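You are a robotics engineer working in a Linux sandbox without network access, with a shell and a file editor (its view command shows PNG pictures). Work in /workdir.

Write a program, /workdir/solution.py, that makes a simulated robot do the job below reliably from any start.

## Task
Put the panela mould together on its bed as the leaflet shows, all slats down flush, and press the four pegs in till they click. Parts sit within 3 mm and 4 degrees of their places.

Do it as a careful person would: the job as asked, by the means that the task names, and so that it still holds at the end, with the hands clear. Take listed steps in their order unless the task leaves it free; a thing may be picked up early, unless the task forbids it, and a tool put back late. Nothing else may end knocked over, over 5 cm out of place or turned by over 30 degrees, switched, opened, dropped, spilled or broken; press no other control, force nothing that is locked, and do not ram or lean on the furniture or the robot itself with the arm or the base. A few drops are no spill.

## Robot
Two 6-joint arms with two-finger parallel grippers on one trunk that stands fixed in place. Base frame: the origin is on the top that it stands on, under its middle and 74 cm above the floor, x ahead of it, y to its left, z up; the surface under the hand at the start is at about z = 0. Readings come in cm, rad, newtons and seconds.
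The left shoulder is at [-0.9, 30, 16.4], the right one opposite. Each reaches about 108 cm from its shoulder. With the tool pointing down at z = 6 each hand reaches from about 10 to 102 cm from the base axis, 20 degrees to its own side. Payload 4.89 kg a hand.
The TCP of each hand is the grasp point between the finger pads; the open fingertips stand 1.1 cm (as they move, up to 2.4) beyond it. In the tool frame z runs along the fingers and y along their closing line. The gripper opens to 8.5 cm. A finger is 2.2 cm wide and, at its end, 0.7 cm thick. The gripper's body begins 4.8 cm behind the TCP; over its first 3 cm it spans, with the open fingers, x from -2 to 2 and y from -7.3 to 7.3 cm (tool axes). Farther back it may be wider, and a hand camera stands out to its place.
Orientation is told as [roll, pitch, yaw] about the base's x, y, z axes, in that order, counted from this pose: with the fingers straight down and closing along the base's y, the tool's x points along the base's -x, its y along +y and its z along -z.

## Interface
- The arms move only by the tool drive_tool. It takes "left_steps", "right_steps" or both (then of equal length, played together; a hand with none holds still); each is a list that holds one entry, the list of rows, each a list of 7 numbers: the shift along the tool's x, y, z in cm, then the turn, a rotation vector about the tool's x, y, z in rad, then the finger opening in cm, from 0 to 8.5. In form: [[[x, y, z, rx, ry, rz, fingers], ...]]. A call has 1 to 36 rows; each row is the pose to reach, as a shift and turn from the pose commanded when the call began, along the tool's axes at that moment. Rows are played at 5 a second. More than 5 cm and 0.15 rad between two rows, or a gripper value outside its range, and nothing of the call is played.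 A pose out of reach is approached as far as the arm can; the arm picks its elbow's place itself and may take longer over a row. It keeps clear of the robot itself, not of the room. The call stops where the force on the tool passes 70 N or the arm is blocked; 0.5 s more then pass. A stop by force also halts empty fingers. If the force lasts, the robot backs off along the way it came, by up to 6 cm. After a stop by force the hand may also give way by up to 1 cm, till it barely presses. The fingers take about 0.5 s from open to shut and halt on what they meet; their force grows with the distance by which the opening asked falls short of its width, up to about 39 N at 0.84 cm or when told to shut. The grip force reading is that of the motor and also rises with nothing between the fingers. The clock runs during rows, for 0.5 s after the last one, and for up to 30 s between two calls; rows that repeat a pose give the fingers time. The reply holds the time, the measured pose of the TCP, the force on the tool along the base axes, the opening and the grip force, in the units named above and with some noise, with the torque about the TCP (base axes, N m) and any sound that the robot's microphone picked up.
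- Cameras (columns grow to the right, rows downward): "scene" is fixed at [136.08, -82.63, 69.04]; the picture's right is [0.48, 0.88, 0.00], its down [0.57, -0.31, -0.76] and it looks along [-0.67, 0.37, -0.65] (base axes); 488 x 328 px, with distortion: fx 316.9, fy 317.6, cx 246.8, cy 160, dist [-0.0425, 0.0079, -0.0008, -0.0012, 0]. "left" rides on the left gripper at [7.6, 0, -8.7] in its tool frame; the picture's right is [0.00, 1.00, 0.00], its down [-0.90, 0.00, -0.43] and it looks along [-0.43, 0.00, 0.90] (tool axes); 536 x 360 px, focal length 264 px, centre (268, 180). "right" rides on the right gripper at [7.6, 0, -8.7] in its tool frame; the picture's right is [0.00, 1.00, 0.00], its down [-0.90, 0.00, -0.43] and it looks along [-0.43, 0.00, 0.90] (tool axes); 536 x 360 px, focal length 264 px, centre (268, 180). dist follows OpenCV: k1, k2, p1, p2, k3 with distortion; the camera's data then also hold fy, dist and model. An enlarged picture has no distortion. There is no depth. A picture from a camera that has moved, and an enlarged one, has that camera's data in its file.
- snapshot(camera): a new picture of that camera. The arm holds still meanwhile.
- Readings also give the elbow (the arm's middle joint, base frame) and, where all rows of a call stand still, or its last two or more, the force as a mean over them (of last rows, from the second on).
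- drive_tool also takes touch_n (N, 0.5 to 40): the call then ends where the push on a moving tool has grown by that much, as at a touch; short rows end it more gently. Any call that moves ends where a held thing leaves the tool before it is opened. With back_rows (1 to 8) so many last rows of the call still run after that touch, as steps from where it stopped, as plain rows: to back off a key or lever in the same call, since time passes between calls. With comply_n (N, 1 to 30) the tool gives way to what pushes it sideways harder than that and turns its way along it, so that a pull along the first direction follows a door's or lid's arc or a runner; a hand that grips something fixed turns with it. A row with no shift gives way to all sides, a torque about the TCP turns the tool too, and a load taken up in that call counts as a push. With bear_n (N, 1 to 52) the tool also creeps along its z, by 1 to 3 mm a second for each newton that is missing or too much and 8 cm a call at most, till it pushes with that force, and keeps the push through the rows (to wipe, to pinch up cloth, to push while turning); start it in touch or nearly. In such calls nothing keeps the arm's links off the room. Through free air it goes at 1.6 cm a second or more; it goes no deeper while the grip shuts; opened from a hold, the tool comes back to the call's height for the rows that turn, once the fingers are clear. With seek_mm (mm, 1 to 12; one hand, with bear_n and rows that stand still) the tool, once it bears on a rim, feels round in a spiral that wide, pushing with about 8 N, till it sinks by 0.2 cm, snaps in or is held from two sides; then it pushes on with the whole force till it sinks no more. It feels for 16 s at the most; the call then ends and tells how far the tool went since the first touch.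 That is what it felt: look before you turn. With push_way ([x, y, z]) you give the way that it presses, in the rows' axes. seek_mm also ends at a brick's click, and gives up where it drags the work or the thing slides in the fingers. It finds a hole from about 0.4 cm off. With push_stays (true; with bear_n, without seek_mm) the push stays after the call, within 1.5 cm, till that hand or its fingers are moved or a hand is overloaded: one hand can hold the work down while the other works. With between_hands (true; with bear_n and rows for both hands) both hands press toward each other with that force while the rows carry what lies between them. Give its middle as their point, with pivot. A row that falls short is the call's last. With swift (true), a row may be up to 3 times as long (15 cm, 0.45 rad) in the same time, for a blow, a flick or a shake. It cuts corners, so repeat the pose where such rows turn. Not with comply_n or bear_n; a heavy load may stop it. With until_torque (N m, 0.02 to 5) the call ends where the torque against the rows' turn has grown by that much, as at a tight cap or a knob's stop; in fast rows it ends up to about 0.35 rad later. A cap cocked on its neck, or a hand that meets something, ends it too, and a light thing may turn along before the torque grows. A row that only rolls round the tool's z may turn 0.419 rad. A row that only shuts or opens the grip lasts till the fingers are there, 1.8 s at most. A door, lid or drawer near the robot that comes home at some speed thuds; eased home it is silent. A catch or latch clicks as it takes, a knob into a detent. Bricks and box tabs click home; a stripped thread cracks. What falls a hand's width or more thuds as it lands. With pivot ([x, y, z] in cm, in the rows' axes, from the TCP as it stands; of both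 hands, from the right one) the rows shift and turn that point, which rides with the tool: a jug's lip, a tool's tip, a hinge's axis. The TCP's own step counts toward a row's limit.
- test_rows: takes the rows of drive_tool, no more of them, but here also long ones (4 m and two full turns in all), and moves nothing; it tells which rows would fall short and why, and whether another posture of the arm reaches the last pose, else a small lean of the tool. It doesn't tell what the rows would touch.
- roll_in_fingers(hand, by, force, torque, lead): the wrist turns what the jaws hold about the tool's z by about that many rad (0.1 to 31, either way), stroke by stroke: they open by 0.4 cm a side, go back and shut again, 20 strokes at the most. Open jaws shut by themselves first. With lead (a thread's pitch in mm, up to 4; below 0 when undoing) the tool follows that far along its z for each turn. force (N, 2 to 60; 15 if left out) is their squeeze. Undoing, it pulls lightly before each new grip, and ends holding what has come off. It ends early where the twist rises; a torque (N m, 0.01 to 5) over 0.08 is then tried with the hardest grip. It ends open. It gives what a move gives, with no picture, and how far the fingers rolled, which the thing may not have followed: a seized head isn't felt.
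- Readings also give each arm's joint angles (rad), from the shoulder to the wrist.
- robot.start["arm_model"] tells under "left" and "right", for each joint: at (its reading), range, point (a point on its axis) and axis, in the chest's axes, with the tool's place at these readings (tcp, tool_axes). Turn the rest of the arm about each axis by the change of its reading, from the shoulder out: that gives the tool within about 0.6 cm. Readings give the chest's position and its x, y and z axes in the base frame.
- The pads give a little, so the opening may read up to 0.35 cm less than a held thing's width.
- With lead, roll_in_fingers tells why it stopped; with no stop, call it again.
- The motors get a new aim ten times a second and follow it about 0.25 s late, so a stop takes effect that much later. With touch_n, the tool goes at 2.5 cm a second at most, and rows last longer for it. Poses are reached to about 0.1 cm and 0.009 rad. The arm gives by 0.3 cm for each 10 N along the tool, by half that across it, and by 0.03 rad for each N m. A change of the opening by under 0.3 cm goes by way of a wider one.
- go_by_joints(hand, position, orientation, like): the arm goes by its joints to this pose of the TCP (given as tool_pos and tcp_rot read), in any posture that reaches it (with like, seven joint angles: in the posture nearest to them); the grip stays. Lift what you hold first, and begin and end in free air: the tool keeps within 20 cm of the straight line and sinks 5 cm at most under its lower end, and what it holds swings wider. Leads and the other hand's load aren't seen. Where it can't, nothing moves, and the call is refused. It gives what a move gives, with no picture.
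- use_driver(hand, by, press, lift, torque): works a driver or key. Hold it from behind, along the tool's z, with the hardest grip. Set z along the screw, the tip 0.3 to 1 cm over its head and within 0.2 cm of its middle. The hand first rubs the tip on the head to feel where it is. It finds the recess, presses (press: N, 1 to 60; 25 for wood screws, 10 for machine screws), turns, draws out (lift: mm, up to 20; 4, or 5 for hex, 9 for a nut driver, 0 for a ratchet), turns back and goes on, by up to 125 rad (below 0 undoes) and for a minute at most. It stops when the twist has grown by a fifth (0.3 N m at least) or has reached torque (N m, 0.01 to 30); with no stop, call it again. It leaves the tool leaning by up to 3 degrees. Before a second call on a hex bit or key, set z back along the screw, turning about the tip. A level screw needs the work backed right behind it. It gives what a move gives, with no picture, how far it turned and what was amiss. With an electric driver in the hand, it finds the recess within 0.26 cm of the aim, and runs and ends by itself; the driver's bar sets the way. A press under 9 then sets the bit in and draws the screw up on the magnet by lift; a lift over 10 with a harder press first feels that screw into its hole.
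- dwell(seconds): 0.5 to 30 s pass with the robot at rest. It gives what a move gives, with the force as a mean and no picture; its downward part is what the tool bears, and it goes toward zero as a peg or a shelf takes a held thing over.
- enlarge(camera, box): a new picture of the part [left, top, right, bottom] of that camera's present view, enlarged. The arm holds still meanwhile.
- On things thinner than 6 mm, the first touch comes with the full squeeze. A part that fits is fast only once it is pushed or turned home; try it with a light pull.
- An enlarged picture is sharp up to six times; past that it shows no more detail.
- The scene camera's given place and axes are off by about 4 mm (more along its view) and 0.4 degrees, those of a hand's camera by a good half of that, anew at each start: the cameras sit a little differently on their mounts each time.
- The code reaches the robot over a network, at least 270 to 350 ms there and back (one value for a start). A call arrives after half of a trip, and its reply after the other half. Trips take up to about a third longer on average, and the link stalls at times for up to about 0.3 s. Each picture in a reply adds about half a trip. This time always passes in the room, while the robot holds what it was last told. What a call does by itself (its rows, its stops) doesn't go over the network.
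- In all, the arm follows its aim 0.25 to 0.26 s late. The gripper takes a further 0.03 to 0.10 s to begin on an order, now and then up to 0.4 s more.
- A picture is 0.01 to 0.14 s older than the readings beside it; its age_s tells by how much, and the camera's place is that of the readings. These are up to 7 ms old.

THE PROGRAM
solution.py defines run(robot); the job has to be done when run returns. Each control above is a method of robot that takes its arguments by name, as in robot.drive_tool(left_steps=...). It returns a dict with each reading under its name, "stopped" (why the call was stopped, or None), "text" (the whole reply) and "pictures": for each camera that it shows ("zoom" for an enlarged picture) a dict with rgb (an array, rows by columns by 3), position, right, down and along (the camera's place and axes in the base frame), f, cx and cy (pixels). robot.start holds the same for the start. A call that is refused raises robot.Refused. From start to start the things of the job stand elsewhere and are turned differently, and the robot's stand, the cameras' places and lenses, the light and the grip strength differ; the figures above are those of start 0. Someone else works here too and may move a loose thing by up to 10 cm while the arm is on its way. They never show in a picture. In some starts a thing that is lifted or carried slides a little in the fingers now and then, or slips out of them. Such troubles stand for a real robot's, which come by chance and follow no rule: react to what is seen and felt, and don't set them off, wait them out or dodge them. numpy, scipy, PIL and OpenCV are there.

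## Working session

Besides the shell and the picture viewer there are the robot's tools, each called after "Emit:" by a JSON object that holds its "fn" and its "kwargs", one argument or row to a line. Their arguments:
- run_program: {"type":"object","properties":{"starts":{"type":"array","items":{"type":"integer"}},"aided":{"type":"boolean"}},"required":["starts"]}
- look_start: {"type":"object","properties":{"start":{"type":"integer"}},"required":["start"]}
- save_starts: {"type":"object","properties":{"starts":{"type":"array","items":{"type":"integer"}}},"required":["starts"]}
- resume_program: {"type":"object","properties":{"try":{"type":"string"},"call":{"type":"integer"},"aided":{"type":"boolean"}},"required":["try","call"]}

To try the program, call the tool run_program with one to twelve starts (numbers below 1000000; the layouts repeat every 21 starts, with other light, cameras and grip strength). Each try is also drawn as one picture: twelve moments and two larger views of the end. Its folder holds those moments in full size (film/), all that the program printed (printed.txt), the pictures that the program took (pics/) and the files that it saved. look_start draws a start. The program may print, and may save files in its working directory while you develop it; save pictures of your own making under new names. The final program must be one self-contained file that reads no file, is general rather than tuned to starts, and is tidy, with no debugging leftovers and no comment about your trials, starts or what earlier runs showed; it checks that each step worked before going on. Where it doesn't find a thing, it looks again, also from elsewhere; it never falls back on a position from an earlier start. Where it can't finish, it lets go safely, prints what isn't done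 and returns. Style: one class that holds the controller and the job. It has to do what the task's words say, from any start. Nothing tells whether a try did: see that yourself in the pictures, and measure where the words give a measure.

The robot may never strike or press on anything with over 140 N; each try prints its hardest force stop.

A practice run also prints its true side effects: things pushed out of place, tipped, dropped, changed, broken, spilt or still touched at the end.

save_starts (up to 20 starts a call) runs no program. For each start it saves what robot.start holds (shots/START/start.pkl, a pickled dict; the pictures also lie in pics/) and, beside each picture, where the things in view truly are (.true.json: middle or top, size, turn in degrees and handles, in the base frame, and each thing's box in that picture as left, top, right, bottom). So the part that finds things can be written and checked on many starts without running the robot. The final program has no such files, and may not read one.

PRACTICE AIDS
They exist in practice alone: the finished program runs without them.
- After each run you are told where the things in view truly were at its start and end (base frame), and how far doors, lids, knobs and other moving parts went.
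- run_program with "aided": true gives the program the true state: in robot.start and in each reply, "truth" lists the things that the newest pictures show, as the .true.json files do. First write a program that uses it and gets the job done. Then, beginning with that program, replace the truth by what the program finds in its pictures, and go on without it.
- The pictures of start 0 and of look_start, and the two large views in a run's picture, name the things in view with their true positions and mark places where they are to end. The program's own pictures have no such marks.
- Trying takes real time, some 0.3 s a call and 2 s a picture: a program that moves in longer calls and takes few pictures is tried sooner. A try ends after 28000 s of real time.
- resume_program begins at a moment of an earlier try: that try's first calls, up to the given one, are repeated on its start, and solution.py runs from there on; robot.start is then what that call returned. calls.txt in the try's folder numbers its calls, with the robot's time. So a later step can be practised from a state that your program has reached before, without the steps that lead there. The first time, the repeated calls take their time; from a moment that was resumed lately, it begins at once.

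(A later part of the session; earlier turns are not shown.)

```bash
cd /workdir; grep -v "no clear way for the right" runs/012_start1/log.txt | sed 's/the force on the tool changed by as much as was asked.*\[\]/TOUCH/' | cut -c1-230 | head -120
```

```text
[31|68|22]  take_in #1 12  end (36.26 -5.31 2.80|h-131.7 t0.1)0.76 end (43.29 -18.02 2.82|h-134.1 t0.3)0.73 cros(47.59 -22.20 2.80|h45.8 t0.3)0.75 cros(39.00 -13.84 2.81|h-134.3 t0.5)0.71 [0, 2, 2, 0]
[31|68|47]  take_in #2 12  long(89.42 -64.83 2.80|h40.9 t0.9)0.66 long(93.01 -68.97 2.78|h-139.1 t0.3)0.66 long(91.36 -77.29 1.80|h-142.9 t0.7)0.62 peg(76.90 -72.33 2.07|h-132.5 t83.6)0.75 peg(83.00 -61.13 2.10|h42.4 t83.0)0.72 pe
[38|103|50] survey leaf(52.53 -59.72 -0.00|h139.2 t0.0)0.50 bed(62.42 -39.99 -0.00|h-52.4 t0.0)0.67 rack(86.85 -61.86 0.00|h41.0 t0.0)0.67 boar(40.77 -15.56 -0.00|h-134.2 t0.0)0.68 ('left', array([ 0.05, -0.1 , -0.17, -0.06, -0.03
[38|103|50] FILL long slat (57.51 -43.77 4.90|h-52.4 t0.0)
[46|128|56]  take_in #3 4  long(89.41 -64.81 2.79|h40.9 t0.2)0.63 long(93.02 -68.96 2.79|h-139.2 t0.1)0.66 long(91.42 -77.39 1.70|h-142.8 t0.3)0.60 peg(76.86 -72.32 2.04|h-117.2 t83.7)0.63 peg(82.99 -61.11 2.06|h15.4 t83.6)0.66 [3
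[48|134|56]  grasp right (89.41 -64.80 4.59|h-139.1 t179.8) w1.2 o3.2 cost0.1 gap1.00 tilt0 grip (0.00 0.00 1.80|h180.0 t180.0)
[51|140|56]  grasped right w 1.19 err [0.02 0.04 0.05] [-0.2, -0.2, 0.6]
[56|146|59]   in hand #4 ['l', 'r', 's'] score 0.74 slid [0.06 0.04 0.01] [-0.83 -0.09  0.01]
[59|156|59]  let_go right (57.42 -43.81 4.87|h127.6 t0.1)
[64|159|61]  look_into #5 True ['l', 'r', 's'] score 0.73 misfit 0.10 [-0.06 -0.04 -0.04] [-0.19 -0.05  0.07]
[64|159|61] FILL long slat (62.42 -39.99 4.90|h-52.4 t0.0)
[73|183|65]  take_in #6 4  long(92.99 -68.95 2.77|h-139.1 t0.1)0.64 long(91.33 -77.28 1.78|h-142.9 t0.3)0.62 peg(76.85 -72.32 2.04|h-79.3 t83.3)0.60 peg(82.98 -61.14 2.01|h8.8 t83.5)0.61 [2, 2, 2, 4]
[75|187|65]  grasp right (92.92 -69.01 4.49|h-139.1 t165.1) w1.2 o3.2 cost0.4 gap1.00 tilt0 grip (-0.10 0.00 1.72|h180.0 t165.0)
[78|194|65]  grasped right w 1.19 err [ 0.   -0.02  0.02] [0.6, 0.1, 0.2]
[84|202|68]   in hand #7 ['l', 'r', 's'] score 0.74 slid [ 0.04 -0.01 -0.01] [-0.8  -0.05 -0.  ]
[87|212|68]  let_go right (62.45 -40.05 4.87|h127.6 t0.2)
[92|215|70]  look_into #8 True ['l', 'r', 's'] score 0.73 misfit 0.06 [ 0.03  0.01 -0.04] [-0.28 -0.   -0.01]
[92|215|70] FILL long slat (67.34 -36.21 4.90|h-52.4 t0.0)
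[101|238|73]  take_in #9 4  long(91.34 -77.27 1.78|h-142.9 t0.2)0.63 peg(76.91 -72.45 2.01|h-58.0 t83.4)0.55 peg(83.02 -61.17 2.00|h6.2 t84.3)0.57 [1, 2, 2, 4]
[104|247|73]  grasp right (91.23 -77.13 4.07|h37.1 t172.8) w1.2 o3.2 cost1.0 gap0.83 tilt7 grip (0.00 0.00 2.30|h180.0 t180.0)
[107|254|73]  grasped right w 1.22 err [0.04 0.05 0.1 ] [0.4, -1.0, 0.4]
[113|262|76]   in hand #10 ['l', 'r', 's'] score 0.78 slid [-0.06 -0.01 -0.06] [ 0.46 -0.07  0.26]
[116|272|76]    stop  row 3 (right hand): TOUCH (67.30 -36.17 7.21|h127.6 t179.6) [-0.2, 1.0, 0.8] 1.22
[116|272|76]  let_go right (67.38 -36.26 4.87|h-52.4 t0.1)
[121|275|77]  look_into #11 True ['l', 'r', 's'] score 0.79 misfit 0.07 [ 0.03  0.05 -0.03] [-0.2  -0.02 -0.02]
[121|275|77] FILL cross slat (64.56 -42.77 4.90|h37.6 t0.0)
[129|297|82]  take_in #12 4  cros(47.59 -22.21 2.79|h45.8 t0.1)0.84 end (43.27 -18.02 2.77|h-134.1 t0.1)0.84 [0, 2, 2, 4]
[132|310|83]  grasp right (45.61 -24.25 4.59|h45.8 t179.9) w1.2 o3.2 cost0.4 gap1.00 tilt0 grip (2.84 0.00 1.80|h180.0 t180.0)
[135|316|83]  grasped right w 1.19 err [-0.06  0.05 -0.01] [0.1, -0.9, 0.2]
[140|321|86]   in hand #13 ['l', 'r', 's'] score 0.81 slid [-0.03 -0.04  0.02] [ 0.05 -0.19  0.09]
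[143|330|86]  let_go right (64.61 -42.80 4.88|h-142.3 t0.3)
[148|334|87]  look_into #14 True ['l', 'r', 's'] score 0.83 misfit 0.09 [ 0.03 -0.07 -0.04] [-0.19  0.03 -0.02]
[148|334|87] FILL cross slat (60.29 -37.22 4.90|h37.6 t0.0)
[156|356|91]  take_in #15 4  cros(38.97 -13.84 2.81|h-134.2 t0.1)0.80 end (36.24 -5.30 2.80|h-131.7 t0.1)0.81 end (43.29 -18.03 2.81|h-134.2 t0.2)0.84 [0, 1, 2, 4]
[158|361|92]  grasp right (40.96 -11.80 4.61|h-134.2 t179.9) w1.2 o3.2 cost0.4 gap1.00 tilt0 grip (2.84 0.00 1.80|h180.0 t180.0)
[161|367|92]  grasped right w 1.18 err [-0.02 -0.04  0.05] [0.3, 0.0, 0.6]
[166|373|94]   in hand #16 ['l', 'r', 's'] score 0.77 slid [-0.    0.01  0.02] [ 0.29 -0.11 -0.21]
[169|382|95]  let_go right (60.38 -37.19 4.87|h37.5 t0.0)
[174|385|96]  look_into #17 True ['l', 'r', 's'] score 0.78 misfit 0.10 [ 0.07 -0.06 -0.03] [-0.2  -0.02  0.02]
[174|385|96] FILL end beam (69.13 -48.71 4.90|h37.6 t0.0)
[183|412|101]  take_in #18 4  end (36.26 -5.30 2.82|h-131.7 t0.0)0.84 end (43.31 -18.03 2.83|h-134.1 t0.4)0.81 [0, 0, 2, 4]
[185|419|102]  grasp right (34.38 -7.41 5.50|h-131.7 t180.0) w2.2 o4.2 cost1.5 gap1.00 tilt0 grip (-2.82 0.00 2.68|h180.0 t180.0)
[188|425|102]  grasped right w 2.2 err [ 0.01  0.03 -0.04] [-0.1, 0.6, -1.1]
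[193|432|105]   in hand #19 ['l', 'r', 's'] score 0.83 slid [0.05 0.02 0.03] [-0.17  0.07  0.04]
[196|441|105]    stop  row 4 (right hand): TOUCH (67.05 -50.42 9.10|h-142.5 t179.7) [-1.8, 1.5, 0.5] 2.2
[196|441|105]  let_go right (69.23 -48.75 6.42|h37.3 t0.1)
[201|444|107]  look_into #20 True ['l', 'r', 's'] score 0.82 misfit 0.06 [-0.03 -0.04 -0.03] [-0.04  0.01 -0.01]
[201|444|107] FILL end beam (55.72 -31.28 4.90|h37.6 t0.0)
[210|471|111]  take_in #21 4  end (43.29 -18.01 2.81|h-134.2 t0.1)0.84 [0, 0, 1, 4]
[212|478|111]  grasp right (41.32 -20.03 5.49|h-134.2 t179.9) w2.2 o4.2 cost1.5 gap1.00 tilt0 grip (-2.82 0.00 2.68|h180.0 t180.0)
[215|484|111]  grasped right w 2.2 err [-0.03 -0.06  0.07] [0.2, 0.7, 0.3]
[220|489|114]   in hand #22 ['l', 'r', 's'] score 0.82 slid [0.03 0.02 0.03] [ 0.03  0.14 -0.2 ]
[223|498|114]  let_go right (55.73 -31.29 4.93|h37.5 t0.1)
[228|501|116]  look_into #23 True ['l', 'r', 's'] score 0.86 misfit 0.07 [ 0.   -0.04 -0.04] [-0.03  0.03 -0.07]
[228|501|116] FILL peg (61.92 -54.26 7.70|h-52.4 t0.0)
[237|527|121]  take_in #24 4  peg(72.87 -24.86 5.97|h42.7 t0.1)0.77 peg(78.11 -27.99 5.97|h5.7 t0.2)0.77 [0, 0, 0, 4]
[240|536|121]  grasp right (77.96 -28.88 7.16|h-99.3 t179.8) w2.0 o4.0 cost0.1 gap1.00 tilt0 grip (-0.90 0.00 1.19|h180.0 t180.0)
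[243|542|121]  grasped right w 1.95 err [-0.03 -0.07 -0.01] [-0.7, 0.2, 0.0]
[248|549|123]   in hand #25 ['l', 'r', 's'] score 0.62 slid [ 0.04  0.02 -0.  ] [-0.23 -0.23 -0.2 ]
[251|557|123]  let_go right (61.84 -54.27 10.08|h7.5 t0.1)
[256|560|124]  look_into #26 True ['l', 'r', 's'] score 0.68 misfit 2.40 [-0.1  -0.02  2.4 ] [-0.73 -0.61  6.44]
[261|570|124]    stop  row 5 (right hand): TOUCH (61.89 -54.25 13.43|h-179.8 t179.7) [-0.4, 0.3, 0.2] 0.01
[262|573|124]      ['heard: snap'] (61.93 -54.32 11.08|h-179.8 t179.9) [-5.7, 1.1, 20.3] 0.01
[263|575|124]  press [ 61.92 -54.26  11.1 ] (np.float64(8.71128063066332), True)
[263|575|124] FILL peg (76.34 -43.17 7.70|h-52.4 t0.0)
[272|598|129]  take_in #27 4  peg(72.89 -24.85 5.99|h36.0 t0.1)0.78 [0, 0, 0, 3]
[275|608|129]  grasp right (72.54 -24.37 7.47|h-54.0 t179.9) w2.0 o4.0 cost0.1 gap1.00 tilt0 grip (0.60 0.00 1.49|h180.0 t180.0)
[278|614|129]  grasped right w 1.92 err [0.04 0.04 0.13] [0.8, -0.4, -0.4]
[283|622|131]   in hand #28 ['l', 'r', 's'] score 0.65 slid [-0.1   0.01  0.  ] [-0.22  0.12 -0.04]
[286|630|131]  let_go right (76.20 -43.13 10.16|h23.0 t0.4)
[291|633|132]  look_into #29 True ['l', 'r', 's'] score 0.69 misfit 2.52 [-0.06 -0.11  2.51] [ 0.6  -0.69  1.27]
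[296|643|132]    stop  row 5 (right hand): TOUCH (76.40 -43.08 13.40|h-149.8 t179.7) [-0.4, 0.0, -0.2] 0.0
[297|645|132]      ['heard: snap'] (76.45 -43.07 11.06|h-149.8 t179.5) [-2.8, 0.1, 24.1] 0.0
[298|647|132]  press [ 76.34 -43.17  11.21] (np.float64(8.69128063066332), True)
[298|647|132] FILL peg (48.50 -36.82 7.70|h-52.4 t0.0)
[307|666|136]  take_in #30 4  peg(76.92 -72.33 2.04|h-42.6 t83.2)0.68 peg(83.06 -61.15 2.03|h5.8 t83.4)0.68 [0, 0, 0, 2]
[309|673|136]  grasp right (76.72 -73.37 3.69|h97.6 t136.4) w2.0 o3.2 cost3.2 gap0.50 tilt0 grip (-1.53 0.00 1.23|h180.0 t140.0)
[312|679|136]  grasped right w 1.99 err [ 0.08  0.08 -0.02] [0.1, 0.2, 0.0]
[317|685|138]   in hand #31 ['l', 'r', 's'] score 0.58 slid [ 0.05  0.03 -0.  ] [ 0.04  2.46 -0.43]
[320|694|138]  let_go right (48.50 -36.83 10.21|h-82.5 t0.1)
[325|697|139]  look_into #32 True ['l', 'r', 's'] score 0.65 misfit 2.52 [0.01 0.06 2.51] [-1.1   1.07 -1.81]
[330|708|139]    stop  row 5 (right hand): TOUCH (48.46 -36.88 13.41|h90.1 t179.7) [-0.9, 0.1, -0.2] 0.0
[331|710|139]      ['heard: snap'] (48.51 -36.90 11.09|h90.1 t179.7) [-7.1, 1.1, 20.5] 0.0
[332|712|139]  press [ 48.5  -36.82  11.21] (np.float64(8.721280630663319), True)
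[332|712|139] FILL peg (62.93 -25.73 7.70|h-52.4 t0.0)
[341|732|142]  take_in #33 4  peg(83.04 -61.14 2.01|h5.5 t83.7)0.71 [0, 0, 0, 1]
[343|738|142]  grasp right (83.18 -61.40 4.05|h-95.0 t155.8) w2.0 o4.0 cost4.0 gap0.58 tilt0 grip (-2.07 0.00 -0.01|h180.0 t120.0)
[346|744|142]  grasped right w 1.97 err [ 0.04 -0.02  0.03] [-0.6, 0.4, -0.6]
[352|755|144]   in hand #34 ['l', 'r', 's'] score 0.64 slid [ 0.08 -0.01 -0.1 ] [ 0.08 -0.5   0.05]
[355|764|144]  let_go right (62.95 -25.72 10.14|h7.5 t0.1)
[360|767|145]  look_into #35 True ['l', 'r', 's'] score 0.66 misfit 2.46 [0.02 0.05 2.45] [-0.72  1.17  0.78]
[365|778|145]    stop  row 5 (right hand): TOUCH (62.91 -25.71 13.42|h-164.7 t179.6) [0.0, -0.5, 0.1] 0.0
[366|781|145]      ['heard: snap'] (62.96 -25.68 11.10|h-164.6 t179.7) [-6.8, -0.7, 23.3] 0.0
[367|782|145]  press [ 62.93 -25.73  11.15] (np.float64(8.731280630663319), True)
[368|785|145] END
```

View /workdir/runs/012_start1/film.png

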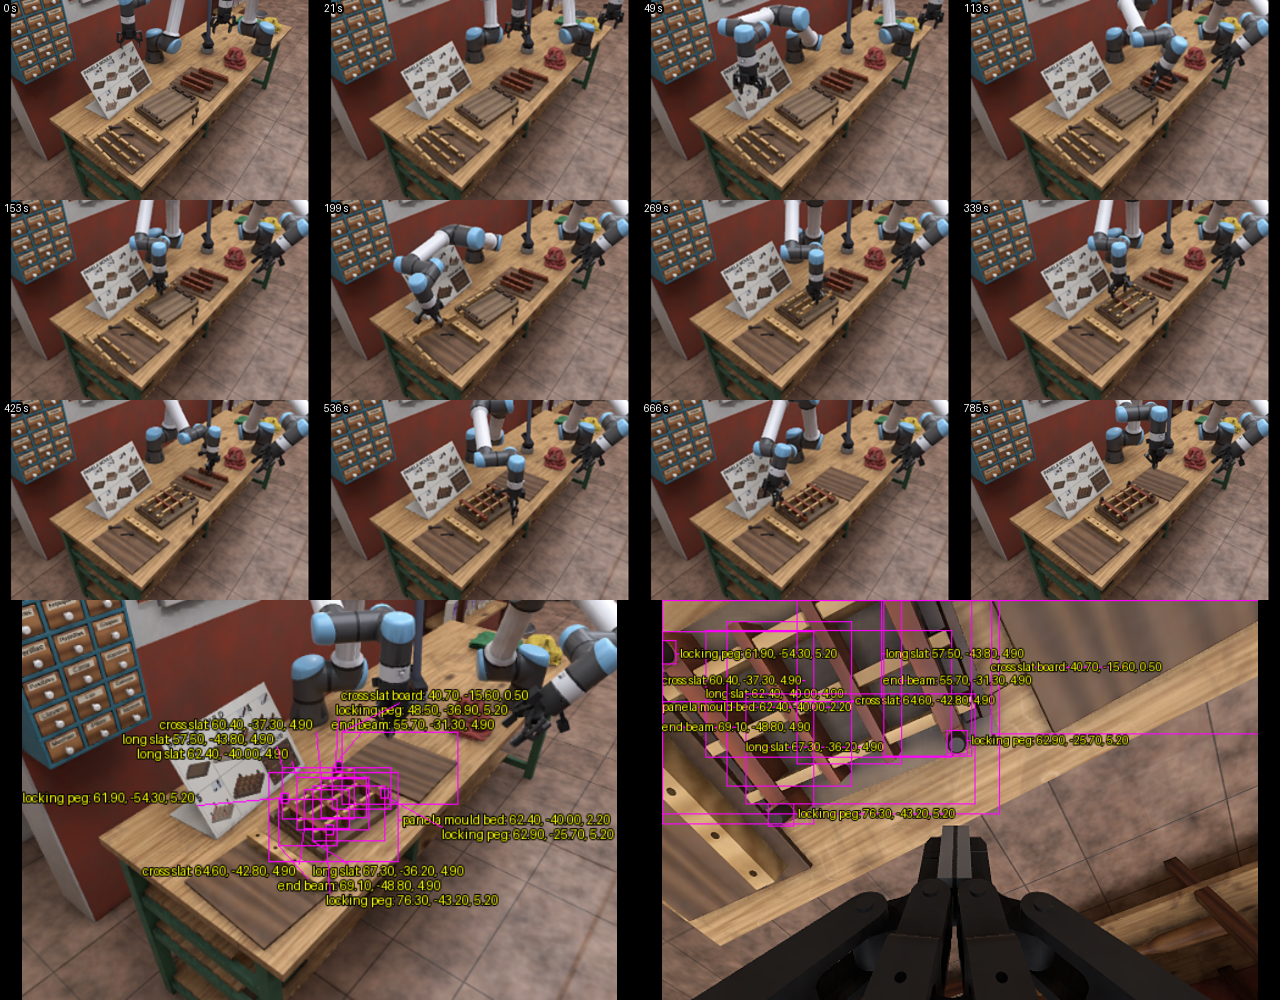

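```bash
cd /workdir && wc -l src/*.py dbg.py && cat mk.sh && cat src/a_geo.py src/b_shapes.py
```

```text
  148 src/a_geo.py
  209 src/b_shapes.py
  438 src/c_see.py
   72 src/d_arm.py
  314 src/e_plan.py
  532 src/f_job.py
   66 dbg.py
 1779 total
#!/bin/bash
cat src/[a-f]_*.py > solution.py; [ "$1" = final ] || cat dbg.py $1 >> solution.py; python -m py_compile solution.py; python -m pyflakes solution.py 2>/dev/null | head
"""Assemble the panela mould: long slats, cross slats, end beams, then the four pegs.

Lengths are in cm and angles in rad. A pose is a 4 x 4 matrix in the base frame. A slat's own
x runs along it and its z points up as it sits in the mould; a peg's origin is the middle of its
head and its z points from the tip to the head.
"""
from contextlib import suppress
from functools import cache
from itertools import product
from types import SimpleNamespace as Record

import cv2
import numpy as np
from scipy.sparse.csgraph import dijkstra
from scipy.spatial.transform import Rotation

# ---------------------------------------------------------------- poses

DEG = np.pi / 180
X, Y, Z = np.eye(3)
DOWN = np.diag([-1.0, 1.0, -1.0])  # the tool's axes at roll = pitch = yaw = 0
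CORNERS = np.array(list(product((-1.0, 1.0), repeat=3)))


def dot(a, b):
    return np.einsum("...i,...i->...", a, b)


def norm(v):
    return np.sqrt(dot(v, v))


def unit(v):
    return v / np.maximum(norm(v), 1e-9)[..., None]


def turn(vector):
    """Rotation matrix of a rotation vector."""
    return cv2.Rodrigues(np.asarray(vector, float))[0]


def turn_of(matrix):
    return Rotation.from_matrix(matrix[:3, :3]).as_rotvec()


def turn_onto(a, b):
    """The least rotation that takes the direction a to b."""
    axis = np.cross(a, b)
    return turn(unit(axis) * np.arctan2(norm(axis), a @ b))


def pose(place=(0, 0, 0), axes=None):
    matrix = np.eye(4)
    matrix[:3, 3] = place
    if axes is not None:
        matrix[:3, :3] = axes
    return matrix


def stacked(places, axes):
    """Many poses at once."""
    matrices = np.tile(np.eye(4), (len(places), 1, 1))
    matrices[:, :3, 3], matrices[:, :3, :3] = places, axes
    return matrices


def inverse(matrix):
    return pose(-matrix[:3, :3].T @ matrix[:3, 3], matrix[:3, :3].T)


def carry(matrix, points):
    return np.asarray(points) @ matrix[:3, :3].T + matrix[:3, 3]


def shifted(matrix, by):
    return pose(by) @ matrix


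def heading(vector):
    return np.arctan2(vector[1], vector[0])


def wrap(angle):
    return (angle + np.pi) % (2 * np.pi) - np.pi


def spaced(low, high, step):
    """Evenly spaced numbers from low to high, at most step apart."""
    return np.linspace(low, high, int(np.ceil((high - low) / step - 1e-9)) + 1)


# ---------------------------------------------------------------- solids
# A solid is a set of boxes: (their poses, their half sizes).

NOTHING = np.empty((0, 4, 4)), np.empty((0, 3))


def box(xs, ys, zs, frame=np.eye(4)):
    low, high = np.sort([xs, ys, zs], axis=1).T
    return (frame @ pose((low + high) / 2))[None], ((high - low) / 2)[None]


def joined(solids):
    return tuple(np.concatenate(column) for column in zip(NOTHING, *solids))


def moved(matrix, solid):
    return matrix @ solid[0], solid[1]


def within(solid, points):
    """The points in each box's own frame: boxes x points x 3."""
    return (points[None] - solid[0][:, None, :3, 3]) @ solid[0][:, :3, :3]


def box_distances(solid, points):
    """Signed distances: boxes x points."""
    x, y, z = np.moveaxis(np.abs(within(solid, points)) - solid[1][:, None], 2, 0)
    outside = np.sqrt(np.maximum(x, 0) ** 2 + np.maximum(y, 0) ** 2 + np.maximum(z, 0) ** 2)
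    return outside + np.minimum(np.maximum(np.maximum(x, y), z), 0)


def distance(solid, points):
    return box_distances(solid, points).min(axis=0, initial=99.0)


def hidden(solid, points, eye, shrink):
    """Which points the solid hides from the eye."""
    if not len(solid[1]) or not len(points):
        return np.zeros(len(points), bool)
    start = within(solid, points)
    way = within(solid, eye[None]) - start + 1e-9
    half = np.maximum(solid[1][:, None] - shrink, 0.01)
    a, b = (-half - start) / way, (half - start) / way
    enter, leave = np.minimum(a, b).max(axis=2), np.maximum(a, b).min(axis=2)
    return ((enter < leave) & (leave > 0) & (enter < 1)).any(axis=0)


def skin(solid, step):
    """Points on the faces of the boxes, and the faces' normals."""
    points, normals = [], []
    for frame, half in zip(*solid):
        grid = np.array(list(product(*[spaced(-h, h, step) for h in half])))
        outside = np.sign(grid) * (np.abs(grid) > half - 1e-6)
        keep = outside.any(axis=1)
        points.append(carry(frame, grid[keep]))
        normals.append(unit(outside[keep]) @ frame[:3, :3].T)
    return np.concatenate(points), np.concatenate(normals)


# ---------------------------------------------------------------- the things of the job
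# An outline is an array of edge samples: place, direction and the normals of the two faces.

SLAT_HEIGHT = 3.6
PLAY = 0.15  # a notch is this much wider than what it takes
BEVEL = 0.2
BED_TOP = 3.1
LONG_AT = (-6.2, 0.0, 6.2)  # across the bed
CROSS_AT = (-3.5, 3.5)  # along the bed
BEAM_AT = (-11.0, 11.0)
HOLE_AT = (-9.1, 9.1)  # along a beam
HOLE_RADIUS = 0.55
HEAD_RADIUS, HEAD_HALF, SHAFT_RADIUS, PEG_TIP = 1.0, 1.0, 0.48, 6.0
BOARD_TOP = 1.0
RACK_AT, RACK_HALF, RACK_TOP = 8.6, 1.75, 4.6
RACK_HOLES = (-10.5, -3.5, 3.5, 10.5)


def edge(a, b, first, second, step):
    count = max(1, round(norm(b - a) / step))
    share = (np.arange(count)[:, None] + 0.5) / count
    rest = np.broadcast_to([unit(b - a), first, second], (count, 3, 3))
    return np.concatenate([(a + share * (b - a))[:, None], rest], axis=1)


def prism(profile, ys, frame=np.eye(4), step=0.4):
    """Outline of an anticlockwise (x, z) profile drawn out along y."""
    corners = np.array([(x, 0.0, z) for x, z in profile])
    onward = np.roll(corners, -1, axis=0)
    normals = unit(np.cross(Y, onward - corners))
    edges = []
    for i, (a, b) in enumerate(zip(corners, onward)):
        edges.append(edge(a + ys[0] * Y, a + ys[1] * Y, normals[i - 1], normals[i], step))
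        if norm(b - a) > 2 * BEVEL:
            edges += [edge(a + y * Y, b + y * Y, normals[i], side, step) for y, side in zip(ys, (-Y, Y))]
    outline = np.concatenate(edges) @ frame[:3, :3].T
    outline[:, 0] += frame[:3, 3]
    return outline


def block(xs, ys, zs, frame=np.eye(4), step=0.4):
    return prism([(xs[0], zs[0]), (xs[1], zs[0]), (xs[1], zs[1]), (xs[0], zs[1])], ys, frame, step)


def ring(centre, radius, normal=Z, count=12):
    angles = np.arange(count) * 2 * np.pi / count
    out = np.stack([np.cos(angles), np.sin(angles), 0 * angles], axis=1)
    face = np.broadcast_to(normal, out.shape)
    return np.stack([centre + radius * out, np.cross(Z, out), face, face], axis=1)


def shape(outline, solid, patches, corners, half, middle=(0, 0, 0.5)):
    """patches: for each colour, points that have it, with their normals. corners: where edges
    along x begin. The samples are shuffled, so that the first few are spread over the whole thing."""
    shuffle = np.random.default_rng(0).permutation
    return Record(outline=shuffle(outline), solid=solid, patches={key: shuffle(some) for key, some in patches.items()},
                  corners=np.array(corners), half=half, middle=np.array(middle), skin=skin(solid, 0.7))


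def slat_shape(colour, length, thickness, notches, notches_up, holes=()):
    x, y, z = length / 2, thickness / 2, SLAT_HEIGHT / 2
    frame = np.eye(4) if notches_up else pose(axes=turn(np.pi * X))
    profile, stops = [(-x, -z), (x, -z), (x, z)], [x]
    for middle, takes in sorted(notches, reverse=True):
        a, b = middle + (takes + PLAY) / 2, middle - (takes + PLAY) / 2
        profile += [(a + BEVEL, z), (a, z - BEVEL), (a, 0), (b, 0), (b, z - BEVEL), (b - BEVEL, z)]
        stops += [a, b]
    teeth = list(zip(stops[::2], stops[1::2] + [-x]))
    outline = [prism(profile + [(-x, z)], (-y, y), frame)]
    outline += [ring((at, 0, side * z), HOLE_RADIUS, side * Z) for at in holes for side in (-1, 1)]
    solid = joined([box((-x, x), (-y, y), (-z, 0), frame)] + [box(t, (-y, y), (0, z), frame) for t in teeth])
    patches = []
    for at in spaced(0.7 - x, x - 0.7, 1.2):
        for side in (1, -1) if any(b + 0.4 < at < a - 0.4 for a, b in teeth) else (-1,):
            patches += [[(at, way * y, side * z / 2), way * Y] for way in (-1, 1)]
            if all(abs(at - hole) > 0.9 for hole in holes):
                patches.append([(at, 0, side * z), side * Z])
    half, patches = np.array([x, y, z]), np.array(patches) @ frame[:3, :3].T
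    corners = [(-x, side, -z) for side in (-y, y)] + [(b - BEVEL * (b == -x) + BEVEL, side, z)
                                                      for _, b in teeth for side in (-y, y)]
    return shape(np.concatenate(outline), solid, {colour: patches}, carry(frame, corners), half, frame[:3, 2] * -0.5)


def flat_patches(xs, ys, z, frame=np.eye(4)):
    return np.array([[carry(frame, (x, y, z)), frame[:3, 2]] for x in xs for y in ys])


def bed_shape():
    x, y, top = 15.48, 11.2, 4.35
    outline = [block((-x, x), (-y, y), (0, BED_TOP), step=0.7)]
    solid = [box((-x, x), (-y, y), (0, BED_TOP))]
    outline += [ring((a, b, BED_TOP), HOLE_RADIUS, count=20) for a in BEAM_AT for b in HOLE_AT]
    for end in (0, np.pi):
        frame = pose(axes=turn(end * Z))
        bar = [(14.08, BED_TOP), (x, BED_TOP), (x, top), (14.4, top), (14.08, top - 0.3)]
        outline.append(prism(bar, (-8.5, 8.5), frame, 0.6))
        solid.append(box((14.08, x), (-8.5, 8.5), (BED_TOP, top), frame))
        frame = frame @ pose(axes=turn(-np.pi / 2 * Z))
        for a, b in ((-8.5, -6.875), (-5.525, -0.675), (0.675, 5.525), (6.875, 8.5)):
            tooth = [(a, BED_TOP), (b, BED_TOP), (b, top - 0.3), (b - 0.3, top), (a + 0.3, top), (a, top - 0.3)]
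            outline.append(prism(tooth, (12.47, 14.08), frame, 0.5))
            solid.append(box((a, b), (12.47, 14.08), (BED_TOP, top), frame))
    patches = flat_patches((-14, -7, 0, 7, 14), (-10, 10), BED_TOP)
    corners = list(product([-x], (-y, y), [BED_TOP]))
    return shape(np.concatenate(outline), joined(solid), {"grey": patches}, corners, np.array([x, y, top]))


def board_shape(rack):
    """A board that slats are laid out on; one of the two carries the rack for the pegs."""
    x, y = 15.0, 13.0
    outline, solid = [block((-x, x), (-y, y), (0, BOARD_TOP), step=0.8)], [box((-x, x), (-y, y), (0, BOARD_TOP))]
    around = [flat_patches((-16.5, 16.5), (-9, -3, 3, 9), 0), flat_patches((-9, -3, 3, 9), (-14.5, 14.5), 0)]
    patches = {"grey": flat_patches((-14, -7, 0, 7, 14), (-12, -4, 4, 12), BOARD_TOP), "pale": np.concatenate(around)}
    corners = list(product([-x], (-y, y), [BOARD_TOP]))
    if rack:
        sizes = (-13, 13), (RACK_AT - RACK_HALF, RACK_AT + RACK_HALF), (BOARD_TOP, RACK_TOP)
        outline += [block(*sizes, step=0.6)] + [ring((at, RACK_AT, RACK_TOP), HOLE_RADIUS) for at in RACK_HOLES]
        solid.append(box(*sizes))
        patches = {"pale": flat_patches((-12, -7, 0, 7, 12), (RACK_AT - 1, RACK_AT + 1), RACK_TOP)}
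        corners = list(product([-13], sizes[1], [RACK_TOP]))
    return shape(np.concatenate(outline), joined(solid), patches, corners, np.array([x, y, RACK_TOP]))


def leaflet_shape():
    """A sheet that leans back from its lower edge, on a foot."""
    x, length, depth = 21.0, 30.0, 19.3
    sheet = pose((0, 0, 0.1), turn(62 * DEG * X))
    outline = block((-x, x), (0, length), (-0.2, 0), sheet, 1.0)
    steps = [box((-x, x), (0.53 * h, depth), (0, h)) for h in (4.0, 10.0, 16.0)]
    solid = joined([box((-x, x), (0, length), (-0.3, 0), sheet), box((-x, x), (0, depth), (0, 0.3))] + steps)
    patches = flat_patches((-20, -10, 0, 10, 20), (1, 13.5, 25.5), 0, sheet)
    corners = carry(sheet, list(product([-x], (0, length), [0])))
    return shape(outline, solid, {"white": patches}, corners, np.array([x, depth, length]))


def peg_shape():
    """A turned part, of whose edges only those on its silhouette show."""
    profile = np.array([(0, 0, -PEG_TIP), (0.25, 0, -PEG_TIP), (SHAFT_RADIUS, 0, 0.8 - PEG_TIP),
                        (SHAFT_RADIUS, 0, -HEAD_HALF), (HEAD_RADIUS, 0, -HEAD_HALF),
                        (HEAD_RADIUS, 0, HEAD_HALF - BEVEL), (HEAD_RADIUS - BEVEL, 0, HEAD_HALF), (0, 0, HEAD_HALF)])
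    normals = unit(np.cross(Y, np.diff(profile, axis=0)))
    half_facet = turn(7.5 * DEG * Z)
    facet = [edge(profile[i], profile[i + 1], half_facet @ normals[i], half_facet.T @ normals[i], 0.2)
             for i in (1, 2, 4)]
    facet += [np.array([[profile[i], Y, normals[i - 1], normals[i]]]) for i in (1, 4, 5, 6)]
    outline = np.concatenate([np.concatenate(facet) @ turn(angle * Z) for angle in np.arange(0, 360, 15) * DEG])
    sizes = (HEAD_RADIUS, (-HEAD_HALF, HEAD_HALF)), (SHAFT_RADIUS, (-PEG_TIP, -HEAD_HALF))
    solid = joined([box((-0.9 * r, 0.9 * r), (-0.52 * r, 0.52 * r), zs, pose(axes=turn(angle * DEG * Z)))
                    for r, zs in sizes for angle in (0, 60, 120)])
    inside = [*(CORNERS * 0.55), *(spaced(-5.4, -1.5, 0.6)[:, None] * Z)]
    return shape(outline, solid, {"black": np.array([[point, 0 * Z] for point in inside])}, [],
                 np.array([HEAD_RADIUS, HEAD_RADIUS, PEG_TIP]), (0, 0, -2.5))


LONG_NOTCHES = [(at, 1.2) for at in CROSS_AT] + [(at, 2.2) for at in BEAM_AT]
CROSS_NOTCHES = [(at, 1.2) for at in LONG_AT]
SHAPES = {
    "bed": bed_shape(),
    "rack": board_shape(True),
    "board": board_shape(False),
    "leaflet": leaflet_shape(),
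    "long slat": slat_shape("pale", 28.0, 1.2, LONG_NOTCHES, True),
    "cross slat": slat_shape("red", 17.0, 1.2, CROSS_NOTCHES, False),
    "end beam": slat_shape("red", 21.0, 2.2, CROSS_NOTCHES, False, HOLE_AT),
    "peg": peg_shape(),
}
PARTS = {"long slat": 3, "cross slat": 2, "end beam": 2, "peg": 4}  # in the leaflet's order
FIXTURES = ("bed", "rack", "board", "leaflet")


def solid_of(things):
    return joined([moved(thing.pose, SHAPES[thing.kind].solid) for thing in things])


# ---------------------------------------------------------------- the hand

CAMERA = pose((7.6, 0, -8.7), np.array([Y, unit(np.array([-0.9029, 0, -0.4298])),
                                        unit(np.array([-0.4298, 0, 0.9029]))]).T)
WIDEST = 8.5


def fingertip(opening):
    """How far the fingertips stand beyond the TCP."""
    return -3.37 + np.sqrt(5.77 ** 2 - (opening / 2 - 0.6) ** 2)


def link(a, b, half_x, radius):
    """A box along the line between two (y, z) points of the tool frame."""
    a, b = np.array([0, *a]), np.array([0, *b])
    way = unit(b - a)
    frame = pose(a, np.array([X, way, np.cross(X, way)]).T)
    return box((-half_x, half_x), (-radius, norm(b - a) + radius), (-radius, radius), frame)


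def fingers(opening):
    y, tip = opening / 2, fingertip(opening)
    knee = (5.6 + 0.11 * opening, -6.2 - 0.28 * opening)
    finger = joined([box((-1.1, 1.1), (y, y + 0.7), (tip - 3.75, tip)),
                     box((-0.75, 0.75), (y + 0.7, y + 1.35), (tip - 4, tip - 0.6)),
                     link((y + 0.7, tip - 4.45), (y + 2.6, tip - 5.05), 1.4, 0.55),
                     link((y + 2.6, tip - 5.05), knee, 1.5, 0.6),
                     link((y + 0.7, tip - 4.5), (1.3, -7.7), 1.95, 0.6)])
    return joined([finger, moved(pose(axes=turn(np.pi * Z)), finger), box((-1.6, 1.6), (-2.6, 2.6), (-8, -4.8))])


BODY = joined([box((-2, 2), (-4.3, 4.3), (-10, -6.5)), box((-5.6, -3), (-1.8, 1.8), (-12, -8.3)),
               box((-1.6, 1.6), (-1.5, 1.5), (-2.8, 0.1), CAMERA), box((3.5, 7), (-0.6, 0.6), (-12.8, -10.3))])
```

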